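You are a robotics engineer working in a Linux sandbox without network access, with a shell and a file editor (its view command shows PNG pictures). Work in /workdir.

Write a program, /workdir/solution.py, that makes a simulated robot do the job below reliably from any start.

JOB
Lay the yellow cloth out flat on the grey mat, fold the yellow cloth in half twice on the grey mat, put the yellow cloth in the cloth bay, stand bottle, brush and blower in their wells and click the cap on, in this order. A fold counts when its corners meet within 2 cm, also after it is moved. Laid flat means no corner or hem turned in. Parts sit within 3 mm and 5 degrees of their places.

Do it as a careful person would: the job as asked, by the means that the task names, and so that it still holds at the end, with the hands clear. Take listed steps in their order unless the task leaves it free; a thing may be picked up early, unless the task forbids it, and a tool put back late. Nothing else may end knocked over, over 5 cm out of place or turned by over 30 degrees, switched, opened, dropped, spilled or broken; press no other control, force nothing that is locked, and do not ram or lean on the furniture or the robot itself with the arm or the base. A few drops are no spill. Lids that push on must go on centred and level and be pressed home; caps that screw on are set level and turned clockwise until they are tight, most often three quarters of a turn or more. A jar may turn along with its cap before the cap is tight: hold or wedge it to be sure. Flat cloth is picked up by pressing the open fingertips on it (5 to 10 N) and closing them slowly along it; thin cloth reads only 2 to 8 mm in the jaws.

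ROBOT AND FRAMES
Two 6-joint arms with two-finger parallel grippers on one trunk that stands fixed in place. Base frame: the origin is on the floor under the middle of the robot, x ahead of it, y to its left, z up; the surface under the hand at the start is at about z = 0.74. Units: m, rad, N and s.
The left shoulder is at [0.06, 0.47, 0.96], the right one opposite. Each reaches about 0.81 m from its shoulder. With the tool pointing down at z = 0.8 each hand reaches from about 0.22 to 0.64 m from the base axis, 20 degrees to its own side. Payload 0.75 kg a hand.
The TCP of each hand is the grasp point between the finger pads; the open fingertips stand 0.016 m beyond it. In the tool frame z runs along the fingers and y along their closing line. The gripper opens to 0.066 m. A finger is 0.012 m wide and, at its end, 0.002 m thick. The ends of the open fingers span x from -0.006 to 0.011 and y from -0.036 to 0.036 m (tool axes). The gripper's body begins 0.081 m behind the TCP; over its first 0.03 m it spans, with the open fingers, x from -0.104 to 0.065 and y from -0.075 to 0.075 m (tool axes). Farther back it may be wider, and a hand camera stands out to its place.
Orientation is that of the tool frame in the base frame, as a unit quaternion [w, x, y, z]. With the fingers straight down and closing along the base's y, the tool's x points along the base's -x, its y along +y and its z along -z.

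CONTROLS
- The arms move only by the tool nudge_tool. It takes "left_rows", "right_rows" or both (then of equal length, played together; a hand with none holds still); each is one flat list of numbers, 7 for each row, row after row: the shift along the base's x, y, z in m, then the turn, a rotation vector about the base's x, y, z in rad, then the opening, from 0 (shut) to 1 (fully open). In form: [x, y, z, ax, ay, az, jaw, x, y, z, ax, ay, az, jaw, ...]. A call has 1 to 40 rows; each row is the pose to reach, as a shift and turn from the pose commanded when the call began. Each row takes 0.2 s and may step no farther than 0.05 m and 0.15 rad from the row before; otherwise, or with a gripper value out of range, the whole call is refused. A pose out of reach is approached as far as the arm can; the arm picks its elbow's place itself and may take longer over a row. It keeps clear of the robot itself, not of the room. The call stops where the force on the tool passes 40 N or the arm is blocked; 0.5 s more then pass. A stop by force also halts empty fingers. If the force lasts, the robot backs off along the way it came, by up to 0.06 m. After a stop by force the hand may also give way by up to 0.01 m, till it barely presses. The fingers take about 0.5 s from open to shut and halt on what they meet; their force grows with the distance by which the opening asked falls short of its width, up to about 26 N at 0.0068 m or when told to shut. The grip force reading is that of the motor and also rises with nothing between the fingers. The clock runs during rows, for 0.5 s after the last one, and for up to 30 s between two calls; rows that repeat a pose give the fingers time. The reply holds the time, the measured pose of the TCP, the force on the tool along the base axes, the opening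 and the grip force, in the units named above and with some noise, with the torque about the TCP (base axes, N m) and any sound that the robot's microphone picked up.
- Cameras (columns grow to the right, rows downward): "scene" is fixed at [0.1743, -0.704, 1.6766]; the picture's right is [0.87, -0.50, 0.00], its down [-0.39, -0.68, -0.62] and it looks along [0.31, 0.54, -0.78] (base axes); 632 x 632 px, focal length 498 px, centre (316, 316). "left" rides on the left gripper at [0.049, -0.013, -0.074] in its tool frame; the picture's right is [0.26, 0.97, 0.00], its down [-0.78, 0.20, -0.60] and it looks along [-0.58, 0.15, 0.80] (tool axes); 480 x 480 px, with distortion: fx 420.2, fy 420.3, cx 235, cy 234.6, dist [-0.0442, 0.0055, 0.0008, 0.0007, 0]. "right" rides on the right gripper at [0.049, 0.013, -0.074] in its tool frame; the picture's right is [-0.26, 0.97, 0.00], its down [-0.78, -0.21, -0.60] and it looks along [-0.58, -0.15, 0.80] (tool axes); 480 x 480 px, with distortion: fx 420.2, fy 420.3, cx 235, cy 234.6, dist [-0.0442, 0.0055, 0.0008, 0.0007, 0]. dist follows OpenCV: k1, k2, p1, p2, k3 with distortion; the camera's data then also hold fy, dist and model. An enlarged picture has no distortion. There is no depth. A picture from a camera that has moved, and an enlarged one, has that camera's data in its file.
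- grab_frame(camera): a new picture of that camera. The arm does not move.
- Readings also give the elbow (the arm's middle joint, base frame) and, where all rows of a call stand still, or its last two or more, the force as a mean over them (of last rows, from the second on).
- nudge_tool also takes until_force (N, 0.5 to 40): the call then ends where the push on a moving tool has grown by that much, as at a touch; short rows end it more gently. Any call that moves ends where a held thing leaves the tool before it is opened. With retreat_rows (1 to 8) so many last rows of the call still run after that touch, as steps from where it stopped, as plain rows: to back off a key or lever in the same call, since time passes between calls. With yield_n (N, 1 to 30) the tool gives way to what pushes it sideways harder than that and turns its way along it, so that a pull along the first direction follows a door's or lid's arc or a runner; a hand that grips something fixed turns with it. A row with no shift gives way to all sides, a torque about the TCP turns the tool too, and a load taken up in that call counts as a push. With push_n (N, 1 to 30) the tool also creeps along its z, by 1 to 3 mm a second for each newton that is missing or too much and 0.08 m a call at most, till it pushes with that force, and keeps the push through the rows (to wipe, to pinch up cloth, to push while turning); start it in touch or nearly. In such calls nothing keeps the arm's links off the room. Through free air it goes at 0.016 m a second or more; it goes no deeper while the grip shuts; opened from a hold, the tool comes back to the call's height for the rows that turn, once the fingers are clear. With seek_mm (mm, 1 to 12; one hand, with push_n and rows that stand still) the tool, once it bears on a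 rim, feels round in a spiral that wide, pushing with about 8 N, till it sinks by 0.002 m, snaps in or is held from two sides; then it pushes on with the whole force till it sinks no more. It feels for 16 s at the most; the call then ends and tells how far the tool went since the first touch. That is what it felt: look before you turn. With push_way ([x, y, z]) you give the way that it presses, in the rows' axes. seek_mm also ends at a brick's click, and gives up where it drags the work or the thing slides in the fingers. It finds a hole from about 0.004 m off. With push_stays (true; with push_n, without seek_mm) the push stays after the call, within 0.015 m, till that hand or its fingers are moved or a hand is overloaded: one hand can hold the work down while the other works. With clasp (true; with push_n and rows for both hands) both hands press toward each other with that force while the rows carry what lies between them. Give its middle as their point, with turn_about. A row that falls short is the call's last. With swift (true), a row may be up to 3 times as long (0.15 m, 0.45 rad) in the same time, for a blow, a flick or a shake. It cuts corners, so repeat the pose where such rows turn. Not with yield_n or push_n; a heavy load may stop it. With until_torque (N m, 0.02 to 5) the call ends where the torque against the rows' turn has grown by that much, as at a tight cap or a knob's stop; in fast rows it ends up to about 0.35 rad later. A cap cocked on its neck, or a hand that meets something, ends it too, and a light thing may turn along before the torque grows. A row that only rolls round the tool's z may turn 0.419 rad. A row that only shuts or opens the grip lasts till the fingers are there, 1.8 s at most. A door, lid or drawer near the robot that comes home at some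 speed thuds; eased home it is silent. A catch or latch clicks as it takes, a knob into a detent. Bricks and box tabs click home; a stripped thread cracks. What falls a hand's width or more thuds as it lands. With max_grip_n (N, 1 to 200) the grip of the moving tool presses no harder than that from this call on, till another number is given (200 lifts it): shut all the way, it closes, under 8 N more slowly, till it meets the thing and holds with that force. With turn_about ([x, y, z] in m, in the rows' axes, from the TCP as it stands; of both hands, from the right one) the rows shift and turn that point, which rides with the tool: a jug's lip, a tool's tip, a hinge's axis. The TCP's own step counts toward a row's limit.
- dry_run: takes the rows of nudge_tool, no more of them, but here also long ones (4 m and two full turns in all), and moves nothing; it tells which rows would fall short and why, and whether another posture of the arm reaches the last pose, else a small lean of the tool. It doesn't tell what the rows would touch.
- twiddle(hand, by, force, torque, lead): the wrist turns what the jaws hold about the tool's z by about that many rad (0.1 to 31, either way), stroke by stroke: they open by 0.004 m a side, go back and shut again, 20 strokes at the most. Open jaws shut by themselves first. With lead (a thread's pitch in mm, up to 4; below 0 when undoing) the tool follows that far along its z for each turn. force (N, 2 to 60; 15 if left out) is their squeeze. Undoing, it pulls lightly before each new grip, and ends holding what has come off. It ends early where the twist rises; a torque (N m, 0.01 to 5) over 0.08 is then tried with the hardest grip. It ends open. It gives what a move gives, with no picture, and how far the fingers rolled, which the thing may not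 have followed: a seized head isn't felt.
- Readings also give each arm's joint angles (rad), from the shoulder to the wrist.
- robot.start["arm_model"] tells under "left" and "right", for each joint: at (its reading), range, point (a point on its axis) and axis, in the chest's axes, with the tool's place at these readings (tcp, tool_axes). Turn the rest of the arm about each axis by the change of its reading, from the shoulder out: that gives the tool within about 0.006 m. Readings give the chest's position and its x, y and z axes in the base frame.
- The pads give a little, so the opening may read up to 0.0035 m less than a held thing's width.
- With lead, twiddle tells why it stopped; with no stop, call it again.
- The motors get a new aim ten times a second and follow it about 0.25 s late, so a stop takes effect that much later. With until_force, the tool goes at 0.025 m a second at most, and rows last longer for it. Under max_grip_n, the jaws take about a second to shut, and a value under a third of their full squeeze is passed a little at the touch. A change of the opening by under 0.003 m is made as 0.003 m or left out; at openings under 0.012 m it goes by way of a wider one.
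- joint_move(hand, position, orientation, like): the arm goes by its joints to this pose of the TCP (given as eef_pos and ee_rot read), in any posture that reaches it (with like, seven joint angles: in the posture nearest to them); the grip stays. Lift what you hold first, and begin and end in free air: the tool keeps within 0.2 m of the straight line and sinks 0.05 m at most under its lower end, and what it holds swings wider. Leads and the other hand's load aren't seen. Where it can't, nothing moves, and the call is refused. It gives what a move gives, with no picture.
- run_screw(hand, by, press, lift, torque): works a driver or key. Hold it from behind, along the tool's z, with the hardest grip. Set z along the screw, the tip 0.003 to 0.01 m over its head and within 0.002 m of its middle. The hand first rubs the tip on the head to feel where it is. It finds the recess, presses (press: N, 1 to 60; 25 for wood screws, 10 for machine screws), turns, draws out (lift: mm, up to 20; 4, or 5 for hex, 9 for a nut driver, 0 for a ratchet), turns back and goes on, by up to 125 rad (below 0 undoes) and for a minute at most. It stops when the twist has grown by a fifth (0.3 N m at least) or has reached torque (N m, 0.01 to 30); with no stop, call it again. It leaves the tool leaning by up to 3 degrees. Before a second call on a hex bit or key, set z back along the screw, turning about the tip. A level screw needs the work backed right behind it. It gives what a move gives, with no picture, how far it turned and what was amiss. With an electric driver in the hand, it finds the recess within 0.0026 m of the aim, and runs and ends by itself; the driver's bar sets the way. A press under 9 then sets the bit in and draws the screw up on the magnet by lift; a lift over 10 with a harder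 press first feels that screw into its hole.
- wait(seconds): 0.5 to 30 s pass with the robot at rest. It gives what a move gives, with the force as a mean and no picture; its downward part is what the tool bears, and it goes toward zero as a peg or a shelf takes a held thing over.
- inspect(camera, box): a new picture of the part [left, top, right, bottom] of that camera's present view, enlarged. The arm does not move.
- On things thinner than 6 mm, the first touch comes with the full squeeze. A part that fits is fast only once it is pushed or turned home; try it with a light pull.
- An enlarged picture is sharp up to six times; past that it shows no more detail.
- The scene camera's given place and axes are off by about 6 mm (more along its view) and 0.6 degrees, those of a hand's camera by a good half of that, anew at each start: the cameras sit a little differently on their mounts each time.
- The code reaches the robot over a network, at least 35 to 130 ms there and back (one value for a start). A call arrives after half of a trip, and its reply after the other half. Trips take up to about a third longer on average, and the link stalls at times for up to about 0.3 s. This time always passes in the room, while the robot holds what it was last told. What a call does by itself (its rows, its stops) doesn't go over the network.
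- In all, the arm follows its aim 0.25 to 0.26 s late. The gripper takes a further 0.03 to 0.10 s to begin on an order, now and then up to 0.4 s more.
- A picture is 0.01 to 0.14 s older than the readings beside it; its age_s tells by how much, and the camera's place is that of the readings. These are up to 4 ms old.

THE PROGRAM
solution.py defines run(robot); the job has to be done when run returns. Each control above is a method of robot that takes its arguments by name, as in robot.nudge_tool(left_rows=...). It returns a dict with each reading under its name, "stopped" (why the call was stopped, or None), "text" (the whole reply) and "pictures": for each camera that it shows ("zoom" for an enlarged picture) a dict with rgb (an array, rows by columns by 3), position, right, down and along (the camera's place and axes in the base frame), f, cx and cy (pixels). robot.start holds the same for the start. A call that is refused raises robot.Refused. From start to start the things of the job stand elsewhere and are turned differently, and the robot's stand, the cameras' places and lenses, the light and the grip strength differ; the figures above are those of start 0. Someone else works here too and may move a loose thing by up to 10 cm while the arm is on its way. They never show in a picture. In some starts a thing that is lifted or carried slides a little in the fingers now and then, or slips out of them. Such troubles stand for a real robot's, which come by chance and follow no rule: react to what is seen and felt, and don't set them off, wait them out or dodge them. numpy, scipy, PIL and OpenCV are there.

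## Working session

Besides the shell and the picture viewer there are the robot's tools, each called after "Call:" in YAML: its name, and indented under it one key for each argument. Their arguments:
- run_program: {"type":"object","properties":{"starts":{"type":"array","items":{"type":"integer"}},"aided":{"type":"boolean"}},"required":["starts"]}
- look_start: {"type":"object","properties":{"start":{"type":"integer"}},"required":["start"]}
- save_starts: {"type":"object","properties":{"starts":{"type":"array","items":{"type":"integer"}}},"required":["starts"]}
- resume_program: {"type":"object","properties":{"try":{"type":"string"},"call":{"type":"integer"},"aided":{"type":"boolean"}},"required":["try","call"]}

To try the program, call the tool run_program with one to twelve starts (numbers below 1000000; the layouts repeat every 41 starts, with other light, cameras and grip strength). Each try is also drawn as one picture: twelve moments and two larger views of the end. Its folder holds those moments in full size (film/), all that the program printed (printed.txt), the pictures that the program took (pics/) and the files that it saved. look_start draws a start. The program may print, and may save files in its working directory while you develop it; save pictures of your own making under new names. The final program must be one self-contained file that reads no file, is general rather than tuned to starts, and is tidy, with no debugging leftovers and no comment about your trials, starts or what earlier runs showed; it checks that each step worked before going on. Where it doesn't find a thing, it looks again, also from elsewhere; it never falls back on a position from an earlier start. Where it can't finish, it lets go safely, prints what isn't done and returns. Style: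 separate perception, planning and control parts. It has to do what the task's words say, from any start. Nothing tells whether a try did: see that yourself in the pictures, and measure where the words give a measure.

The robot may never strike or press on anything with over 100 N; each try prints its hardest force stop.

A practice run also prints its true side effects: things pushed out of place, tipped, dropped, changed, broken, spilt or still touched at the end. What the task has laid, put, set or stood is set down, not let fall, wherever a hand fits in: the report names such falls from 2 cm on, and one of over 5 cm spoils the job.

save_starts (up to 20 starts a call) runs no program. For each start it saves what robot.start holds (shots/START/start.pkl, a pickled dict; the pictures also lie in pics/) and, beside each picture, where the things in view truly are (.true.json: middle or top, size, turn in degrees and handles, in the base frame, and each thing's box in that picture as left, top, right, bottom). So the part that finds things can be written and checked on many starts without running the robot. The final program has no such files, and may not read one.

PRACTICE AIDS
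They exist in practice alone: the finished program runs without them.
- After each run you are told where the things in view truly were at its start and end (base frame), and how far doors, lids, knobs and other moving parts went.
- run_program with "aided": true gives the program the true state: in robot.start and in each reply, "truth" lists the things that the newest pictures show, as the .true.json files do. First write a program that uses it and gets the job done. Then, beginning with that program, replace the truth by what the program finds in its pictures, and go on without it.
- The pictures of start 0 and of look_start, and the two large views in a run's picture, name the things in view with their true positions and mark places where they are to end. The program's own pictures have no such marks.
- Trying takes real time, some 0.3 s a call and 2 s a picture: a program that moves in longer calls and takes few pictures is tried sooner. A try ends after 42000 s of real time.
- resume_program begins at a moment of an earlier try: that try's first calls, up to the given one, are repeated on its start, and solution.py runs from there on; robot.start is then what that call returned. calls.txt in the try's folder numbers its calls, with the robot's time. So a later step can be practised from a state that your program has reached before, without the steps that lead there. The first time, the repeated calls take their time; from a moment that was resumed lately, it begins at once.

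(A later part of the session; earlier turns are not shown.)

```bash
cd /workdir; cat src/a_head.py src/b_kin.py src/m_control.py
```

```text
"""Pack the screen cleaning kit: spread and fold the cloth, stow it, stand the parts, click the cap on.

The file has five parts: the known shapes, kinematics, perception, planning, and control with the job itself.
All poses are true poses in a frame whose table top is z = TABLE; the arms' readings are mapped into it by a
calibration that the program makes from its own pictures.
"""
from copy import copy
from itertools import islice, permutations, product, tee

import cv2
import numpy as np
from scipy import ndimage
from scipy.optimize import least_squares
from scipy.spatial.transform import Rotation

HANDS = ("left", "right")
UP = np.array([0.0, 0.0, 1.0])

# ======================================================================================================
# Known shapes (m)
# ======================================================================================================
TABLE = 0.74
BOARD_TOP = 0.748
BAY_FLOOR = 0.752
CASE_TOP = 0.776
MAT_HALF = 0.2
CLOTH_SIDE = 0.315
LEAFLET_HALF, LEAFLET_LEAN, LEAFLET_TOP = 0.21, 0.35, TABLE + 0.27
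PLATFORM_FRONT, PLATFORM_TOP = 0.21, 0.835  # the robot's own platform
# In the case's frame the origin is the middle of the cloth bay and x points to the wells.
BOARD_BOX = (-0.176, 0.164, -0.13, 0.13)
CASE_BOX = (-0.102, 0.160, -0.103, 0.103)
BAY_HALF = 0.099
BLOCK_BOX = (0.099, 0.157, -0.1, 0.1)
WELLS = {"bottle": (0.128, 0.062, 0.0168), "brush": (0.128, 0.004, 0.0103), "blower": (0.128, -0.058, 0.0208)}

JAW_SPAN = 0.066
TIP = np.array([0.004, 0.0, 0.016])  # middle of the fingertips in the tool frame
# Outline of the open +y finger as its camera sees it: inner edge, tip, outer edge.
FINGER = np.array([[-0.0211, 0.0379, -0.0455], [-0.0002, 0.0323, 0.0143], [0.0094, 0.0323, 0.0143],
                   [0.0094, 0.0347, 0.0143], [0.0186, 0.0533, -0.0305]])


class Failed(Exception):
    """A step could not be done."""
# ======================================================================================================
# Geometry and kinematics
# ======================================================================================================
SHOULDER = {"left": np.array([0.06, 0.47, 0.96]), "right": np.array([0.06, -0.47, 0.96])}
SIDE = {"left": -1.0, "right": 1.0}
UPPER_ARM = np.array([0.0595, 0.0, 0.3])
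FOREARM = 0.3
WRIST_TO_TCP = 0.1997
JOINT_LOW = np.array([-2.9, -1.7, 0.33, -2.9, -1.75, -2.93])
JOINT_HIGH = np.array([2.9, 1.17, 2.95, 2.9, 2.13, 2.93])
EASY_POSTURE = np.array([0.0, 0.0, 1.5, 0.0, 1.5, 0.0])


def unit(v):
    v = np.asarray(v, float)
    return v / np.maximum(np.linalg.norm(v, axis=-1, keepdims=True), 1e-12)


def norm(v):
    return np.linalg.norm(v, axis=-1)


def at_height(xy, z):
    xy = np.asarray(xy, float)[..., :2]
    return np.concatenate([xy, np.broadcast_to(z, xy.shape[:-1])[..., None]], -1)


def bearing(v):
    return np.arctan2(v[1], v[0])


def heading(angle):
    return np.array([np.cos(angle), np.sin(angle), 0.0])


def wrap(angle, period=2 * np.pi):
    return (angle + period / 2) % period - period / 2


def rot_y(a):
    c, s = np.cos(a), np.sin(a)
    return np.array([[c, 0, s], [0, 1.0, 0], [-s, 0, c]])


def rot_z(a):
    c, s = np.cos(a), np.sin(a)
    return np.array([[c, -s, 0], [s, c, 0], [0, 0, 1.0]])


def rot_exp(v):
    return cv2.Rodrigues(np.asarray(v, float))[0]


def rot_log(r):
    return Rotation.from_matrix(r).as_rotvec()


class Pose:
    """A place p and a turn r (columns: the frame's axes)."""

    def __init__(self, p, r):
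        self.p, self.r = np.asarray(p, float), np.asarray(r, float)

    def __matmul__(self, other):
        return Pose(self.p + self.r @ other.p, self.r @ other.r)

    def __call__(self, points):
        return np.asarray(points) @ self.r.T + self.p

    def inv(self):
        return Pose(-self.p @ self.r, self.r.T)

    def shifted(self, by):
        return Pose(self.p + by, self.r)

    def towards(self, other, t):
        return Pose(self.p + t * (other.p - self.p), rot_exp(t * rot_log(other.r @ self.r.T)) @ self.r)

    def gap(self, other):
        """Distance and angle to another pose."""
        cosine = (np.trace(other.r @ self.r.T) - 1) / 2
        return norm(other.p - self.p), np.arccos(np.clip(cosine, -1, 1))


def camera_mount(hand):
    side = SIDE[hand]
    axes = np.array([[-0.256 * side, 0.9667, 0.0], [-0.7756, -0.2055 * side, -0.5968],
                     [-0.577, -0.1527 * side, 0.8024]]).T
    return Pose([0.0487, 0.0129 * side, -0.0737], Rotation.from_matrix(axes).as_matrix())


CAMERA_MOUNT = {hand: camera_mount(hand) for hand in HANDS}


def tool_turn(facing, tilt=0.0, roll=0.0):
    """Fingers down and closing across the bearing `facing`, then tilted that way and rolled."""
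    return rot_z(facing) @ rot_y(np.pi - tilt) @ rot_z(-roll)


def arm_frames(hand, q):
    """Joint axes, a point on each axis, and the tool's pose for the six joint angles q."""
    shoulder = SHOULDER[hand]
    waist = rot_z(q[0])
    upper = waist @ rot_y(q[1])
    elbow = shoulder + upper @ UPPER_ARM
    fore = upper @ rot_y(q[2])
    wrist = elbow + FOREARM * fore[:, 2]
    rolled = fore @ rot_z(q[3])
    tool = rolled @ rot_y(q[4]) @ rot_z(q[5])
    axes = np.array([UP, waist[:, 1], waist[:, 1], fore[:, 2], rolled[:, 1], tool[:, 2]])
    points = np.array([shoulder, shoulder, elbow, wrist, wrist, wrist])
    return axes, points, Pose(wrist + WRIST_TO_TCP * tool[:, 2], tool)


def forward(hand, q):
    return arm_frames(hand, q)[2]


def inverse(hand, pose, like):
    """The elbow-up joint angles for a tool pose that lie nearest to `like`, or None."""
    wrist = pose.p - WRIST_TO_TCP * pose.r[:, 2] - SHOULDER[hand]
    upper, crank = norm(UPPER_ARM), np.arctan2(UPPER_ARM[0], UPPER_ARM[2])
    cosine = (wrist @ wrist - upper ** 2 - FOREARM ** 2) / (2 * upper * FOREARM)
    if abs(cosine) > 1:
        return None
    bend = np.arccos(cosine)
    lean = np.arctan2(np.hypot(*wrist[:2]), wrist[2]) - np.arctan2(FOREARM * np.sin(bend), upper + FOREARM * cosine)
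    arm = [bearing(wrist), lean - crank, bend + crank]
    m = (rot_z(arm[0]) @ rot_y(lean + bend)).T @ pose.r
    options = [np.array(arm + [np.arctan2(s * m[1, 2], s * m[0, 2]), s * np.arccos(np.clip(m[2, 2], -1, 1)),
                               np.arctan2(s * m[2, 1], -s * m[2, 0])]) for s in (1, -1)]
    return min(options, key=lambda q: np.abs(q - like).sum())


def within_limits(q):
    return q is not None and bool(np.all(q >= JOINT_LOW) and np.all(q <= JOINT_HIGH))


def servo_lead(hand, q):
    """How far each joint's aim must lead it: the sag under gravity, and the friction's half width."""
    axes, points, tool = arm_frames(hand, q)
    shoulder, elbow, wrist = points[0], points[2], points[3]
    masses = [(0.79, shoulder + 0.68 * (elbow - shoulder), 1), (0.73, elbow + 0.62 * (wrist - elbow), 2),
              (0.82, wrist + 0.096 * tool.r[:, 2], 4)]
    load = np.zeros(6)
    for mass, centre, last in masses:
        levers = (centre - points)[:last + 1]
        load[:last + 1] += 9.81 * mass * (axes[:last + 1, 1] * levers[:, 0] - axes[:last + 1, 0] * levers[:, 1])
    sag = -1e-3 * np.array([0, 3.1, 1.5, 10.0, 5.0, 0]) * load
    friction = 1e-3 * (np.array([2.5, 7.0, 7.0, 4.5, 5.0, 4.5]) + np.array([0, 1.6, 0, 0, 0, 0]) * np.abs(load))
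    return sag, friction


class ArmModel:
    """One arm with the errors of its readings: base shift and turn, joint zeros, camera shift and turn."""
    PRIOR = np.array([0.005] * 3 + [0.008] * 3 + [0.04, 0.015, 0.015, 0.08, 0.03, 0.05] + [0.0035] * 3 + [0.004] * 3)

    def __init__(self, hand, errors):
        self.hand = hand
        turn = rot_exp(errors[3:6])
        self.base = Pose(SHOULDER[hand] + errors[:3] - turn @ SHOULDER[hand], turn)
        self.zeros = errors[6:12]
        self.mount = Pose(CAMERA_MOUNT[hand].p + errors[12:15], CAMERA_MOUNT[hand].r @ rot_exp(errors[15:18]))

    def tool(self, q):
        return self.base @ forward(self.hand, q + self.zeros)

    def true_tool(self, q, read):
        return self.tool(q) @ forward(self.hand, q).inv() @ read

    def joints(self, pose, like=EASY_POSTURE):
        """The joint readings at which the tool truly has this pose, or None if it is out of reach."""
        q = inverse(self.hand, self.base.inv() @ pose, like)
        return q - self.zeros if q is not None and within_limits(q - self.zeros) else None
# ======================================================================================================
# Control: moving the arms and taking pictures
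# ======================================================================================================
class Rig:
    """The robot. It follows paths of joint readings, with each joint's aim led by its sag and friction."""
    ROW_TIME, ROW_SHIFT, ROW_TURN, CALL_ROWS = 0.2, 0.048, 0.145, 40

    def __init__(self, robot):
        self.robot = robot
        self.calibration = self.room = None
        self.slack = {hand: np.zeros(6) for hand in HANDS}  # where each aim lies within its joint's friction, -1 to 1
        self.press = {hand: np.zeros(6) for hand in HANDS}  # how far each aim lies beyond that, against a touch
        self.load = {hand: None for hand in HANDS}
        self.read(robot.start)
        self.jaw = {hand: float(np.clip(self.opening[hand] / JAW_SPAN, 0, 1)) for hand in HANDS}

    def read(self, reply):
        self.reply = reply
        self.joints = {hand: np.array(reply[hand + "_joint angles"])[[0, 1, 3, 4, 5, 6]]
                       * [SIDE[hand], 1, 1, SIDE[hand], 1, SIDE[hand]] for hand in HANDS}
        self.opening = {hand: reply[hand + "_opening"] for hand in HANDS}
        self.force = {hand: np.array(reply.get(hand + "_mean force", reply[hand + "_wrist_force"])) for hand in HANDS}

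    def arm(self, hand):
        return self.calibration.arm[hand] if self.calibration else ArmModel(hand, np.zeros(18))

    def tool(self, hand):
        return self.arm(hand).tool(self.joints[hand])

    def tip(self, hand):
        return self.tool(hand)(TIP)

    def view(self, camera, picture):
        view = View(camera, picture, self.joints, self.opening)
        if self.calibration:
            view.pose = self.calibration.camera_pose(view)
        return view

    def look(self, camera, box=None):
        if box is None:
            reply = self.robot.grab_frame(camera=camera)
        else:
            reply = self.robot.inspect(camera=camera, box=[int(round(edge)) for edge in box])
        return self.view(camera, next(iter(reply["pictures"].values())))

    def wait(self, seconds):
        self.read(self.robot.wait(seconds=seconds))

    def aim(self, hand, q):
        sag, friction = servo_lead(hand, q)
        return q + sag + 0.9 * friction * self.slack[hand]

    def timed(self, paths, speed):
        """The paths at one point a row, eased in and out."""
        costs = []
        for hand, path in paths.items():
            poses = [forward(hand, q) for q in path]
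            gaps = np.array([a.gap(b) for a, b in zip(poses, poses[1:])])
            costs += [gaps[:, 0] / speed, gaps[:, 1] / min(0.65, 8 * speed), np.abs(np.diff(path, axis=0)).max(1) / 0.9]
        clock = np.r_[0, np.cumsum(np.max(costs, 0) / self.ROW_TIME + 1e-6)]
        ramp = 2.5 if speed > 0.06 else 1.0
        for count in range(1, 2000):
            pace = np.minimum(1, np.minimum(np.arange(count) + 1, count - np.arange(count)) / ramp)
            if pace.sum() >= clock[-1]:
                break
        places = np.interp(np.cumsum(pace) / pace.sum() * clock[-1], clock, np.arange(len(clock)))
        return {hand: resample(path, places) for hand, path in paths.items()}

    def play(self, tracks, jaws=None, **options):
        """Send the hands through joint readings, one a row. `jaws`: an opening for each row, by hand."""
        count = len(next(iter(tracks.values())))
        aims = {}
        for hand, track in tracks.items():
            last = self.joints[hand]
            aims[hand] = [np.r_[self.aim(hand, last) + self.press[hand], self.jaw[hand]]]
            for q, jaw in zip(track, (jaws or {}).get(hand, [self.jaw[hand]] * count)):
                self.slack[hand] = np.clip(self.slack[hand] + (q - last) / 0.0012, -1, 1)
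                aims[hand].append(np.r_[self.aim(hand, q), jaw])
                last = q
            self.press[hand] = np.zeros(6)
        places = [0.0]
        for k in range(count):
            gaps = np.array([forward(hand, rows[k]).gap(forward(hand, rows[k + 1])) for hand, rows in aims.items()])
            pieces = int((gaps / [self.ROW_SHIFT, self.ROW_TURN]).max()) + 1
            places += list(k + np.arange(1, pieces + 1) / pieces)
        aims = {hand: resample(rows, places) for hand, rows in aims.items()}
        for first in range(0, len(places) - 1, self.CALL_ROWS):
            rows = {}
            for hand, part in aims.items():
                origin = forward(hand, part[first])
                rows[hand] = [(pose.p - origin.p, rot_log(pose.r @ origin.r.T), row[6])
                              for row in part[first + 1:first + 1 + self.CALL_ROWS] for pose in [forward(hand, row)]]
            if self.send(rows, **options):
                break
        return self.reply["stopped"]

    def send(self, rows, **options):
        """One call with rows of (shift, turn, opening) by hand. Gives why it was stopped, or None."""
        flat = {hand + "_rows": [float(v) for shift, turn, jaw in part for v in (*shift, *turn, np.clip(jaw, 0, 1))]
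                for hand, part in rows.items()}
        self.read(self.robot.nudge_tool(**flat, **options))
        for hand, part in rows.items():
            self.jaw[hand] = float(part[-1][2])
        return self.reply["stopped"]

    def follow(self, paths, speed=0.2, hold=0, jaws=None, **options):
        """Follow paths together; `jaws` are openings taken up on the way."""
        tracks = {hand: np.vstack([track] + [track[-1]] * hold) for hand, track in self.timed(stretch_paths(paths), speed).items()}
        rows = {hand: [jaw] * len(tracks[hand]) for hand, jaw in (jaws or {}).items()}
        return self.play(tracks, rows, **options)

    def glide(self, poses, speed=0.15, **options):
        """Move along straight lines. `poses`: for each hand a list of the same length."""
        last, counts = {hand: self.tool(hand) for hand in poses}, []
        for stage in zip(*poses.values()):
            counts.append(max(steps_between(last[hand], pose) for hand, pose in zip(poses, stage)))
            last = dict(zip(poses, stage))
        paths = {hand: straight_path(self.arm(hand), self.joints[hand], way, counts) for hand, way in poses.items()}
        if any(path is None for path in paths.values()):
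            raise Failed("a pose is out of reach")
        return self.follow(paths, speed, **options)

    def first_in_reach(self, hand, poses):
        """The first of the poses that the hand can glide to, or else its present pose."""
        return next((pose for pose in poses if straight_path(self.arm(hand), self.joints[hand], [pose]) is not None), self.tool(hand))

    def withdraw(self, hands, by=0.055):
        """Draw the hands back along their fingers, and towards their shoulders if reach demands it."""
        poses = {}
        for hand in hands:
            tool = self.tool(hand)
            inward = unit(at_height(SHOULDER[hand] - tool.p, 0))
            poses[hand] = [self.first_in_reach(hand, (tool.shifted(by * (share * inward - tool.r[:, 2])) for share in np.arange(0, 1.6, 0.2)))]
        self.glide(poses, 0.08)

    def route(self, goals):
        """Stages of paths to the goals: both hands at once if they pass each other, else one after the other."""
        choices = [tee(free_paths(self.room, hand, self.joints[hand], goal, self.opening[hand], self.load[hand]), 1)[0]
                   for hand, goal in goals.items()]
        least = min(0.02, self.room.arms_apart(self.joints) - 0.003, self.room.arms_apart({**self.joints, **goals}) - 0.003)
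        for count in (1, None):
            for paths in product(*(islice(copy(choice), count) for choice in choices)):
                paths = dict(zip(goals, paths))
                for groups in ([list(goals)], [[hand] for hand in goals], [[hand] for hand in reversed(goals)]):
                    joints, stages, gap = dict(self.joints), [], np.inf
                    for group in groups:
                        stages.append(stretch_paths({hand: paths[hand] for hand in group}))
                        for step in zip(*stages[-1].values()):
                            joints.update(zip(group, step))
                            gap = min(gap, self.room.arms_apart(joints))
                    if gap >= least:
                        return stages
        return None

    def travel(self, goals, speed=0.22, jaws=None, **options):
        """Go to joint readings by a free way, if need be by way of the resting poses."""
        if not goals:
            return
        stages = self.route(goals)
        for hand in goals:
            detour = None if stages else self.route({hand: resting_joints(self.room, hand)})
            if detour:
                self.follow(detour[0], speed)
                stages = self.route(goals)
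        if not stages:
            raise Failed("the arms have no free way")
        for stage in stages:
            if self.follow(stage, speed, jaws={hand: jaw for hand, jaw in (jaws or {}).items() if hand in stage}, **options):
                raise Failed("an arm was stopped on its way: " + self.reply["stopped"])

    def settle(self, poses, within=0.001, tries=4):
        """Correct the hands' poses in free air until they are there."""
        for _ in range(tries):
            goals = {hand: self.arm(hand).joints(pose, self.joints[hand]) for hand, pose in poses.items()
                     if np.dot(self.tool(hand).gap(pose), [1, 0.06]) > within}
            goals = {hand: np.array([q, q]) for hand, q in goals.items() if q is not None}
            if not goals:
                break
            self.play(goals)

    def grip(self, jaws, rows=1, **options):
        """Bring the jaws to these openings, evenly over so many rows, with the arms still."""
        return self.send({hand: [(np.zeros(3), np.zeros(3), value) for value in np.linspace(self.jaw[hand], jaw, rows + 1)[1:]]
                          for hand, jaw in jaws.items()}, **options)

    def sight(self, targets, distance, **how):
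        """Pictures of a target from each named hand. They also improve the calibration."""
        goals = {}
        for hand, target in targets.items():
            others = {**self.joints, **goals} if goals or len(targets) == 1 else None
            goal = plan_view(self.room, hand, target, distance, others, load=self.load[hand], **how)
            if goal is not None:
                goals[hand] = goal
        self.travel(goals, hold=1, jaws={hand: 1.0 for hand in goals if self.load[hand] is None})
        views = [self.look(hand) for hand in goals]
        for view in views:
            self.calibration.add(view)
        return views

    def rest(self, *hands):
        self.travel({hand: resting_joints(self.room, hand) for hand in hands})
```

```bash
cd /workdir; cat src/d_cloth.py src/k_plan.py
```

```text
# ======================================================================================================
# Perception: the leaflet and the cloth
# ======================================================================================================
def ground_grid(corner, shape, cell, z):
    return at_height(np.asarray(corner) + cell * np.stack(np.indices(shape), -1), z)


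def top_view(view, ground, arms):
    """The colours that a picture has at these points, and where it shows them unhidden by the robot."""
    pixels = view.project(ground)
    clear = view.shows(ground, 2) & (sample(robot_mask(view, arms).astype(np.float32), pixels) < 0.01)
    return sample(view.colours(), pixels), clear


def find_leaflet(views, calibration):
    """The frame at the middle of the leaflet's foot, with x into the leaflet; None if it is not seen."""
    cell, corner, shape = 0.005, np.array([-0.05, -0.6]), (120, 240)
    ground = calibration.mat(ground_grid(corner, shape, cell, TABLE))
    white, seen = np.zeros(shape, np.float32), np.zeros(shape, np.float32)
    for view in views:
        colours, clear = top_view(view, ground, calibration.arm)
        table = table_colour(colours[clear])
        if table is not None:
            red, blue, light = (colours - table).transpose(2, 0, 1)
            white += clear & (red > 0.1) & (blue < -0.1) & (blue > -0.6) & (light > 0.05)
            seen += clear
    white /= np.maximum(seen, 1)
    local = ground_grid(-cell * np.array([20, 52]), (41, 105), cell, 0.0)
    best = (0.25, None)
    for yaw in np.radians(np.arange(-24, 25, 1.0)):
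        x, y = (local @ rot_z(yaw))[..., :2].transpose(2, 0, 1)
        pattern = np.where((x > -0.02) & (x < 0.015) & (np.abs(y) < LEAFLET_HALF + 0.03), -1.0, 0.0)
        pattern[(x > 0) & (x < 0.015) & (np.abs(y) < LEAFLET_HALF)] = 1
        scores = cv2.matchTemplate(white, pattern.astype(np.float32), cv2.TM_CCORR) / (pattern > 0).sum()
        if scores.max() > best[0]:
            index = np.array(np.unravel_index(scores.argmax(), scores.shape))
            best = (scores.max(), calibration.mat @ Pose(at_height(corner + cell * (index + [20, 52]), 0.0), rot_z(yaw)))
    return best[1]


class Tip:
    """A point where the cloth's outline turns sharply; `angles` are taken over 12, 30 and 70 mm of the outline."""

    def __init__(self, index, point, out, angles):
        self.index, self.point, self.out, self.angles = index, point, out, angles
        near, middle, far = np.degrees(angles)
        self.square = near < 125 and abs(middle - 90) < 22 and far > 65
        sharp = np.clip((150 - near) / 45, 0.1, 1)
        self.score = sharp * np.clip((135 - middle) / 35, 0.05, 1) * np.clip((150 - far) / 50, 0.2, 1)


class Outline:
    """The cloth's outline on a level plane: what is yellow in every picture that shows it."""
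    CELL, CORNER, SHAPE = 0.002, np.array([0.17, -0.75]), (360, 720)

    def __init__(self, views, calibration, z=TABLE + 0.002):
        ground = ground_grid(self.CORNER, self.SHAPE, self.CELL, z)
        on_table = calibration.mat.inv()(ground)[..., 0] > -MAT_HALF - 0.018
        seen, cloth, vivid = np.zeros(self.SHAPE, bool), on_table, np.zeros(self.SHAPE, bool)
        for view in views:
            colours, clear = top_view(view, ground, calibration.arm)
            red, blue = colours[..., 0], colours[..., 1]
            yellow = (blue < -0.36) & (red > -0.08) & (red < 0.45)
            seen, cloth, vivid = seen | clear, cloth & (yellow | ~clear), vivid | (clear & yellow & (blue < -0.7))
        labels, count = ndimage.label(ndimage.binary_closing(cloth & seen))
        sizes = ndimage.sum(vivid, labels, np.arange(1, count + 1))
        self.found = count > 0 and sizes.max() > 25
        if not self.found:
            return
        self.mask = ndimage.binary_fill_holes(labels == sizes.argmax() + 1)
        self.area = self.mask.sum() * self.CELL ** 2
        self.centre = ground[self.mask].mean(0)
        contours = cv2.findContours(self.mask.astype(np.uint8), cv2.RETR_EXTERNAL, cv2.CHAIN_APPROX_NONE)[0]
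        cells = max(contours, key=len)[:, 0, ::-1]
        rim = ndimage.gaussian_filter1d(cells.astype(float), 0.8, axis=0, mode="wrap")
        lengths = np.r_[0, np.cumsum(norm(np.diff(np.vstack([rim, rim[:1]]), axis=0)))]
        rim = resample(np.vstack([rim, rim[:1]]), np.interp(np.arange(0, lengths[-1], 1.0), lengths, np.arange(len(lengths))))
        self.known = ~ndimage.binary_dilation(~seen, iterations=3)[tuple(np.round(rim).astype(int).T)]
        self.points = at_height(self.CORNER + self.CELL * rim, TABLE)
        self.angles = [self.inner_angles(reach) for reach in (0.012, 0.03, 0.07)]
        self.tips = self.find_tips()

    def inner_angles(self, reach):
        steps = int(round(reach / self.CELL))
        back, on = (unit(np.roll(self.points, s, 0) - self.points) for s in (steps, -steps))
        return np.arctan2(np.cross(on, back)[:, 2], (on * back).sum(1)) % (2 * np.pi), back, on

    def tip_at(self, index):
        _, back, on = self.angles[1]
        return Tip(index, self.points[index], -unit(back[index] + on[index]), [angles[0][index] for angles in self.angles])

    def find_tips(self):
        near, middle, _ = (angles[0] for angles in self.angles)
        turn = near + 0.5 * middle
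        clear = ndimage.minimum_filter1d(self.known, 7, mode="wrap")
        peaks = (turn == ndimage.minimum_filter1d(turn, 17, mode="wrap")) & (near < 2.55) & (middle < 2.6) & clear
        return [self.tip_at(index) for index in np.flatnonzero(peaks)]

    def tip_near(self, point):
        """The best tip near a point, or else the nearest place on the outline."""
        near = [tip for tip in self.tips if norm(tip.point - at_height(point, TABLE)) < 0.04]
        return max(near, key=lambda tip: tip.score) if near else self.tip_at(norm(self.points - point).argmin())

    def gaps(self):
        """The middle of each stretch of the outline that no picture showed, the longest first."""
        labels, count = ndimage.label(~self.known)
        stretches = sorted((self.points[labels == k + 1] for k in range(count)), key=len, reverse=True)
        return [stretch.mean(0) for stretch in stretches if len(stretch) > 4]

    def between(self, a, b):
        """The outline from tip a to tip b, counter-clockwise."""
        return np.roll(self.points, -a.index, 0)[:(b.index - a.index) % len(self.points) + 1]


class Sheet:
    """Four straight edges fitted to an outline. Corners: near right, far right, far left, near left."""

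    def __init__(self, outline):
        points = outline.points[outline.known]
        box = at_height(cv2.boxPoints(cv2.minAreaRect(points[:, :2].astype(np.float32))), TABLE)
        corners = box[np.argsort([bearing(corner - box.mean(0)) for corner in box])]
        for _ in range(3):
            starts, ways = corners, unit(np.roll(corners, -1, 0) - corners)
            offsets = np.einsum("nkj,kj->nk", points[:, None] - starts, np.cross(ways, UP))
            owner, lines = np.abs(offsets).argmin(1), []
            for k in range(4):
                side = points[owner == k] if (owner == k).sum() > 5 else np.roll(corners, -k, 0)[:2]
                vx, vy, x, y = cv2.fitLine((side[:, :2] * 1000).astype(np.float32), cv2.DIST_HUBER, 1.5, 0.01, 0.001)[:, 0]
                lines.append(np.cross([x / 1000, y / 1000, 1], [vx, vy, 0]))
            meetings = np.cross(np.roll(lines, 1, 0), lines)
            if np.abs(meetings[:, 2]).min() > 0.5:
                corners = at_height(meetings[:, :2] / meetings[:, 2:], TABLE)
        self.corners, self.centre = corners, corners.mean(0)
        self.sides = norm(np.roll(corners, -1, 0) - corners)  # right, far, left, near
        self.across = unit(corners[2] + corners[3] - corners[0] - corners[1])
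        self.ahead = np.cross(self.across, UP)
        self.ragged = np.abs(offsets).min(1).max()  # the outline's largest departure from the edges
        self.blunt = np.array([norm(points - corner).min() for corner in corners])  # what each corner lacks

    def size_error(self, deep, wide):
        return np.abs(self.sides - [deep, wide, deep, wide]).max()
# ======================================================================================================
# Planning: the room and paths through it
# ======================================================================================================
ARM_GAP = 0.03
LEAST_WRIST_BEND = 0.3  # nearer to straight, the wrist would have to spin
LEVEL = np.zeros(3)
AHEAD, LEFTWARD = heading(0), heading(np.pi / 2)


def box_distance(points, box, top):
    x0, x1, y0, y1 = box
    beyond = np.column_stack([np.maximum(x0 - points[:, 0], points[:, 0] - x1),
                              np.maximum(y0 - points[:, 1], points[:, 1] - y1), points[:, 2] - top])
    return norm(np.maximum(beyond, 0)) + np.minimum(beyond.max(1), 0)


def finger_points(opening):
    """Points on the edges of both fingers, in the tool frame."""
    tip = np.array([[-0.001, 0, 0.0155], [0.010, 0, 0.0155], [0.010, 0.003, 0.0155], [-0.001, 0.003, 0.0155]])
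    root = np.array([[-0.022, 0.005, -0.046], [0.022, 0.005, -0.046], [0.022, 0.027, -0.046], [-0.022, 0.027, -0.046]])
    edges = np.linspace(tip, root, 7)
    points = np.vstack([edges.reshape(-1, 3), (edges[:, 2] + edges[:, 3]) / 2]) + [0, opening / 2, 0]
    return np.vstack([points, points * [1, -1, 1]])


class Room:
    """What the arms must keep clear of: the table, the platform, the case, the leaflet and the loose parts."""

    def __init__(self, calibration):
        self.calibration = calibration
        self.parts = {}
        self.leaflet, self.leaflet_half = calibration.mat @ Pose([MAT_HALF - 0.075, 0, 0], np.eye(3)), 0.36

    def distance(self, points, skip=()):
        """How far points are from all but the table."""
        in_case, (x, y, z) = self.calibration.case.inv()(points), self.leaflet.inv()(points).T
        before = (z - TABLE) * np.sin(LEAFLET_LEAN) - x * np.cos(LEAFLET_LEAN)
        gaps = [np.maximum(before, np.maximum(z - LEAFLET_TOP, np.abs(y) - self.leaflet_half))]
        if "case" not in skip:
            to_wall = BAY_HALF - np.abs(in_case[:, :2]).max(1)
            outside = np.minimum(box_distance(in_case, CASE_BOX, CASE_TOP), box_distance(in_case, BOARD_BOX, BOARD_TOP))
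            gaps.append(np.where(to_wall > 0, np.hypot(to_wall, np.maximum(z - CASE_TOP, 0)), outside))
        gaps += [part.distance(points) for name, part in self.parts.items() if name not in skip]
        return np.min(gaps, 0)

    def clearance(self, hand, q, opening=JAW_SPAN, skip=(), load=None):
        """The arm's least gap to the room; its fingers may touch the table. `load`: balls in the tool frame."""
        arm = self.calibration.arm[hand]
        tool = arm.tool(q)
        centres, radii = (column[FINGER_BALLS:-10] for column in robot_balls(arm, q))
        gaps = [np.minimum(self.distance(centres, skip), centres[:, 2] - TABLE) - radii,
                box_distance(centres, (-1, PLATFORM_FRONT - 0.03, -1, 1), PLATFORM_TOP) - radii,
                self.distance(tool(finger_points(opening)), skip)]
        if load is not None:
            gaps.append(self.distance(tool(load[:, :3]), skip) - load[:, 3])
        return min(gap.min() for gap in gaps)

    def arms_apart(self, joints):
        (a, a_radii), (b, b_radii) = (robot_balls(self.calibration.arm[hand], joints[hand]) for hand in HANDS)
        return (norm(a[:, None] - b[None]) - a_radii[:, None] - b_radii[None]).min()

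    def admits(self, hand, pose, opening, margin=0.01, joints=None, **options):
        """The joint readings for a pose that is well within reach and clear, also of the other arm's `joints`."""
        arm = self.calibration.arm[hand]
        q = arm.joints(pose)
        farther = pose.shifted(0.016 * unit(at_height(pose.p - SHOULDER[hand], 0)))
        if q is None or q[4] < LEAST_WRIST_BEND or arm.joints(farther) is None:
            return None
        if joints is not None and self.arms_apart({**joints, hand: q}) < ARM_GAP:
            return None
        return q if self.clearance(hand, q, opening, **options) >= margin else None


def straight_path(arm, q, poses, counts=None):
    """Joint readings that take the tool from q along straight lines through the poses, or None."""
    path, last = [q], arm.tool(q)
    for k, pose in enumerate(poses):
        count = counts[k] if counts else steps_between(last, pose)
        for t in np.arange(1, count + 1) / count:
            q = arm.joints(last.towards(pose, t), path[-1])
            if q is None or np.abs(q - path[-1]).max() > 0.6:
                return None
            path.append(q)
        last = pose


def steps_between(a, b):
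    shift, turn = a.gap(b)
    return int(max(shift / 0.015, turn / 0.06)) + 1


def joint_path(q, goal):
    return np.linspace(q, goal, int(np.abs(goal - q).max() / 0.04) + 2)


def stretch_paths(paths):
    """Resample the hands' paths to one length."""
    count = max(len(path) for path in paths.values())
    return {hand: resample(path, np.linspace(0, len(path) - 1, count)) for hand, path in paths.items()}


def resample(path, places):
    return np.column_stack([np.interp(places, np.arange(len(path)), column) for column in np.transpose(path)])


def free_paths(room, hand, q, goal, opening, load=None):
    """Paths from q to the goal's joints that keep clear of the room, the shortest first."""
    arm = room.calibration.arm[hand]
    ends = [room.clearance(hand, end, opening, load=load) for end in (q, goal)]
    low = min(arm.tool(end).p[2] for end in (q, goal))
    for height in (0.0, 0.87, 0.93, 1.0, 1.07, 1.14):
        legs = []
        for end in (q, goal):
            pose = arm.tool(end)
            inward = unit(at_height(SHOULDER[hand] - pose.p, 0)) * max(0, height - pose.p[2])
            options = (straight_path(arm, end, [Pose(at_height(pose.p + share * inward, max(pose.p[2], height)), pose.r)])
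                       for share in (0, 0.3, 0.7))
            legs.append(next((leg for leg in options if leg is not None), None))
        if legs[0] is None or legs[1] is None:
            continue
        across = joint_path(legs[0][-1], legs[1][-1])
        tight = [(legs[0], min(ends[0], 0.02) - 0.004), (across, min(*ends, 0.035) - 0.003),
                 (legs[1], min(ends[1], 0.02) - 0.004)]
        if (all(room.clearance(hand, step, opening, load=load) >= margin for leg, margin in tight for step in leg)
                and all(arm.tool(step).p[2] >= max(min(low, 0.9) - 0.01, 0.83) for step in across)):
            yield np.vstack([legs[0], across[1:], legs[1][-2::-1]])


def looking_pose(hand, target, turn, distance):
    """The tool pose with this turn whose camera has the target in the free middle of its picture."""
    mount = CAMERA_MOUNT[hand]
    sight = turn @ mount.r @ unit([-0.03 * SIDE[hand], -0.14, 1])
    return Pose(target - distance * sight - turn @ mount.p, turn)


def plan_view(room, hand, target, distance, joints=None, swing=0.0, tilt=-0.3, roll=0.0, load=None):
    """Joint readings from which the hand's camera sees the target, as nearly as asked as the arm can; or None."""
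    options = sorted(((abs(more) + 0.6 * abs(turn) + 5 * nearer, more, turn, nearer) for nearer in (0, 0.06, 0.12)
                      for more in (0, -0.15, 0.15, 0.3, 0.45, 0.6, 0.8, 1.0) for turn in (0, 0.4, -0.4, 0.9, -0.9)))
    for _, more, turn, nearer in options:
        facing = bearing(target - SHOULDER[hand]) + swing + turn
        pose = looking_pose(hand, target, tool_turn(facing, tilt + more, roll), max(distance - nearer, 0.17))
        q = room.admits(hand, pose, JAW_SPAN, 0.035, joints, load=load)
        if q is not None and pose.p[2] > TABLE + 0.06:
            return q
    return None


def resting_joints(room, hand):
    return room.calibration.arm[hand].joints(Pose([0.36, -0.42 * SIDE[hand], 1.07], tool_turn(0.0)))
```

```bash
cd /workdir; cat src/l_plan_cloth.py
```

```text
# ======================================================================================================
# Planning: holding and laying the cloth
# ======================================================================================================
LEANS = np.array([LEVEL] + [size * heading(k * np.pi / 6) for size in np.arange(0.08, 1.15, 0.08) for k in range(12)])


class Hold:
    """Where the fingertips are, the bearing that the hand faces, and the level vector that its fingers lean to."""

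    def __init__(self, tip, facing, lean=LEVEL):
        self.tip, self.facing, self.lean = np.asarray(tip, float), facing, lean
        turn = rot_exp(np.cross(lean, UP)) @ tool_turn(facing)
        self.pose = Pose(self.tip - turn @ TIP, turn)

    @staticmethod
    def of(hand, pose):
        level = at_height(pose.r[:, 2], 0)
        lean = unit(level) * np.arctan2(norm(level), -pose.r[2, 2])
        home = bearing(pose.p - SHOULDER[hand])
        facing = bearing(-rot_exp(np.cross(UP, lean)) @ pose.r[:, 0])
        return Hold(pose(TIP), home + wrap(facing - home), lean)

    def at(self, tip, lean=None):
        return Hold(tip, self.facing, self.lean if lean is None else lean)

    def towards(self, other, t):
        return Hold(*(a + t * (b - a) for a, b in zip((self.tip, self.facing, self.lean), (other.tip, other.facing, other.lean))))


def plan_pinch(room, hand, point, facing, slop=0.0, turn=0.0, joints=None, both_ways=True):
    """A hold with both fingertips level at the point, and its cost; None if there is none.

    The hand faces `facing` or its opposite within `slop`, and must be able to turn by `turn` afterwards."""
    home, options = bearing(point - SHOULDER[hand]), []
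    for flip in (0, np.pi) if both_ways else (0,):
        for off in 0.15 * np.arange(-int(slop / 0.15), int(slop / 0.15) + 1):
            roll = wrap(facing + flip + off - home)
            twist = 0.12 * (abs(roll) + abs(roll + turn)) + 2 * max(0, abs(roll) - 2.2, abs(roll + turn) - 2.2)
            options += [(2 * abs(off) + abs(tilt) + twist, home + roll, tilt) for tilt in np.arange(-0.6, 0.85, 0.1)]
    for cost, facing, tilt in sorted(options):
        hold = Hold(point, facing, tilt * heading(facing))
        if all(room.admits(hand, pose, 0.045, 0.008, joints) is not None for pose in (hold.pose, hover_over(hold))):
            return hold, cost
    return None


def hover_over(hold):
    return hold.pose.shifted(-0.05 * hold.pose.r[:, 2])


def plan_tip_pinch(room, hand, tip, across, turn=0.0, joints=None):
    """Pinch a tip from its two sides, or else along it with the outer finger just beyond it."""
    if across:
        return plan_pinch(room, hand, tip.point - 0.018 * tip.out, bearing(tip.out), 0.95, turn, joints)
    return plan_pinch(room, hand, tip.point - 0.011 * tip.out, bearing(tip.out) + np.pi / 2, 0.5, turn, joints)


def plan_fold_pinches(room, points, turn, flips=(0, np.pi)):
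    """Holds at two points that close across the line between them, leaned apart as far as the arms need."""
    inward = {hand: SIDE[hand] * unit(points["left"] - points["right"]) for hand in HANDS}
    options = {hand: [] for hand in HANDS}
    for hand, point in points.items():
        home = bearing(point - SHOULDER[hand])
        for roll in (wrap(bearing(inward[hand]) + flip - home) for flip in flips):
            twist = 0.12 * (abs(roll) + abs(roll + turn)) + 2 * max(0, abs(roll) - 2.4, abs(roll + turn) - 2.2)
            for lean in np.arange(-0.2, 0.95, 0.1):
                hold = Hold(point, home + roll, lean * inward[hand])
                ends = [room.admits(hand, pose, 0.04, 0.008) for pose in (hold.pose, hover_over(hold))]
                if all(q is not None for q in ends):
                    options[hand].append((twist + (2 if hand == "left" else 1) * (abs(lean) + lean ** 2), hold, ends[0]))
    for left, right in sorted(product(*options.values()), key=lambda pair: pair[0][0] + pair[1][0]):
        if room.arms_apart({"left": left[2], "right": right[2]}) >= ARM_GAP + 0.015:
            return {"left": left[1], "right": right[1]}
    raise Failed("the cloth is out of reach")


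def clear_hold(room, hand, hold, last=LEVEL, joints=None):
    """The hold, leaned no more than reach and clearance need; with the added lean and the joint readings."""
    for extra in LEANS[np.argsort(norm(LEANS) + 0.5 * norm(LEANS - last))]:
        leaned = hold.at(hold.tip, hold.lean + extra)
        q = room.admits(hand, leaned.pose, 0.022, 0.008, joints)
        if q is not None:
            return leaned, extra, q
    raise Failed(f"the {hand} hand cannot hold the cloth there")


def blend(first, last, t):
    """Holds on the way between two stages; two hands swing round their middle."""
    holds = {hand: first[hand].towards(hold, t) for hand, hold in last.items()}
    if len(holds) == 1:
        return holds
    a, b, now = (at_height(stage["left"].tip - stage["right"].tip, 0) for stage in (first, last, holds))
    line = heading(bearing(a) + t * wrap(bearing(b) - bearing(a))) * ((1 - t) * norm(a) + t * norm(b))
    return {hand: hold.at(hold.tip - SIDE[hand] * (line - now) / 2) for hand, hold in holds.items()}


def plan_carry(room, joints, stages):
    """Poses that take the hands from their joint readings through stages of holds."""
    last = {hand: Hold.of(hand, room.calibration.arm[hand].tool(joints[hand])) for hand in stages[0]}
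    poses, extras = {hand: [] for hand in last}, {hand: LEVEL for hand in last}
    for stage in stages:
        steps = 1 + int(max(max(norm(hold.tip - last[hand].tip) / 0.04, abs(hold.facing - last[hand].facing) / 0.25)
                            for hand, hold in stage.items()))
        for t in np.arange(1, steps + 1) / steps:
            holds = blend(last, stage, t)
            middle = np.mean([hold.tip for hold in holds.values()], 0)
            for apart in np.arange(0, 0.9, 0.12):
                found = {hand: clear_hold(room, hand, hold.at(hold.tip, hold.lean + apart * unit(at_height(middle - hold.tip, 0))),
                                          extras[hand], joints if len(holds) == 1 else None) for hand, hold in holds.items()}
                if len(holds) == 1 or room.arms_apart({hand: found[hand][2] for hand in HANDS}) >= ARM_GAP:
                    break
            for hand, (hold, extras[hand], _) in found.items():
                poses[hand].append(hold.pose)
        last = stage
    return poses


def lay_stages(ends, way, length, travel, trail, fullness=1.6):
    """Stages that lay cloth, hanging `length` below the fingertips, along `way` and keep it taut meanwhile.

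    Towards the end the fingers lean back at the cloth by `trail`."""
    angles = np.linspace(0, np.pi / 2, 9)
    curve = [(0.0, 1 + 0.03 / length)] + [(0.06 + 0.94 * np.sin(a) ** (2 / fullness), abs(np.cos(a)) ** (2 / fullness)) for a in angles]
    return [{hand: end.at(end.tip - travel * (1 - along) * way + high * length * UP, end.lean - trail * max(0, 1 - high) * way)
             for hand, end in ends.items()} for along, high in curve]


def edge_turn(tips):
    """The turn that brings the edge between the hands' tips across the robot."""
    return wrap(np.pi / 2 - bearing(tips["left"].point - tips["right"].point))


def freshness(tip, worn):
    """Corners that were just held are pleated, and better left to hang."""
    return 1.0 if all(norm(tip.point - point) > 0.05 for point in worn) else 0.55 if tip.square else 0.35


def edge_candidates(outline, worn):
    """Pairs of tips, each with how likely they end one edge of the cloth and are good to hold."""
    pairs = []
    for a, b in permutations(outline.tips, 2):
        edge, span = outline.between(a, b), norm(b.point - a.point)
        if (0.23 if outline.area < 0.45 * CLOTH_SIDE ** 2 else 0.17) < span < 0.345 and len(edge) * outline.CELL < 1.5 * span:
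            bulge = np.abs((edge - a.point) @ np.cross(unit(b.point - a.point), UP)).max()
            ends = np.prod([tip.score * (1 + 0.3 * tip.square) * freshness(tip, worn) for tip in (a, b)])
            pairs.append((ends * np.clip((span - 0.05) / 0.24, 0, 1) * np.exp(-(bulge / 0.055) ** 2), a, b))
    return [pair for pair in pairs if pair[0] > 0.07]


def apex_candidates(outline, ends):
    """With two opposite corners lying at `ends`: each of them with the point that lies farthest off their line."""
    offsets = (outline.points - ends[0]) @ np.cross(unit(ends[1] - ends[0]), UP)
    ends = [outline.tip_near(end) for end in ends]
    apexes = [outline.tip_near(outline.points[k]) for k in (offsets.argmin(), offsets.argmax())]
    return [(abs(offsets[apex.index]) * (0.5 + apex.score), apex, end) for apex in apexes for end in ends]


def choose_pair(room, candidates):
    """The best of the pairs of tips that the hands can take, by hand; or None."""
    best = (0.0, None)
    for quality, a, b in sorted(candidates, key=lambda pair: -pair[0]):
        for tips in ({"left": a, "right": b}, {"left": b, "right": a}):
            turn = edge_turn(tips)
            if abs(turn) < 2.0 and quality > best[0]:
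                plans = [plan_tip_pinch(room, hand, tip, not tip.square, turn) for hand, tip in tips.items()]
                if None not in plans and room.arms_apart({hand: room.calibration.arm[hand].joints(plan[0].pose)
                                                          for hand, plan in zip(tips, plans)}) > ARM_GAP:
                    value = quality * np.exp(-0.12 * (abs(turn) + plans[0][1] + plans[1][1]))
                    best = max(best, (value, tips), key=lambda option: option[0])
    return best[1]


def plan_drawing(room, outline, sheet):
    """Holds for the open fingertips on the near hem, and for each the stroke that draws out what the cloth lacks."""
    holds, strokes = {}, {}
    near = outline.points[(outline.points - sheet.centre) @ sheet.ahead < 0]
    for hand, far_corner in (("left", sheet.corners[2]), ("right", sheet.corners[1])):
        inward = SIDE[hand] * sheet.across
        along, depth = (near - far_corner) @ inward, (far_corner - near) @ sheet.ahead
        first, second = (depth[np.argsort(np.abs(along - inset))[:3]].max() for inset in (0.016, 0.082))
        point = far_corner + 0.049 * inward - ((first + second) / 2 - 0.008) * sheet.ahead
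        slant = np.clip(SIDE[hand] * (second - first) / JAW_SPAN, -0.3, 0.3)
        plan = plan_pinch(room, hand, point, bearing(sheet.ahead) + slant, both_ways=False)
        if plan is None:
            raise Failed("the hem is out of reach")
        room_left = room.calibration.mat.inv()(point)[0] + MAT_HALF - 0.006
        holds[hand] = plan[0]
        strokes[hand] = -np.clip(CLOTH_SIDE + 0.012 - min(first, second), 0, room_left) * sheet.ahead - 0.004 * inward
    return holds, strokes


def cloth_place(room):
    """Where the flat cloth's middle is to lie: on the mat, short of the leaflet, and where both hands reach."""
    mat = room.calibration.mat
    place = np.array([-0.02, np.clip(mat.inv()(np.array([mat.p[0], -0.08, 0]))[1], -0.027, 0.027), TABLE])
    far_corners = mat(place + [[CLOTH_SIDE / 2, side * CLOTH_SIDE / 2, 0] for side in (1, -1)])
    place[0] -= np.clip(room.leaflet.inv()(far_corners)[:, 0].max() + 0.04, 0, 0.013)
    return mat(place)
```

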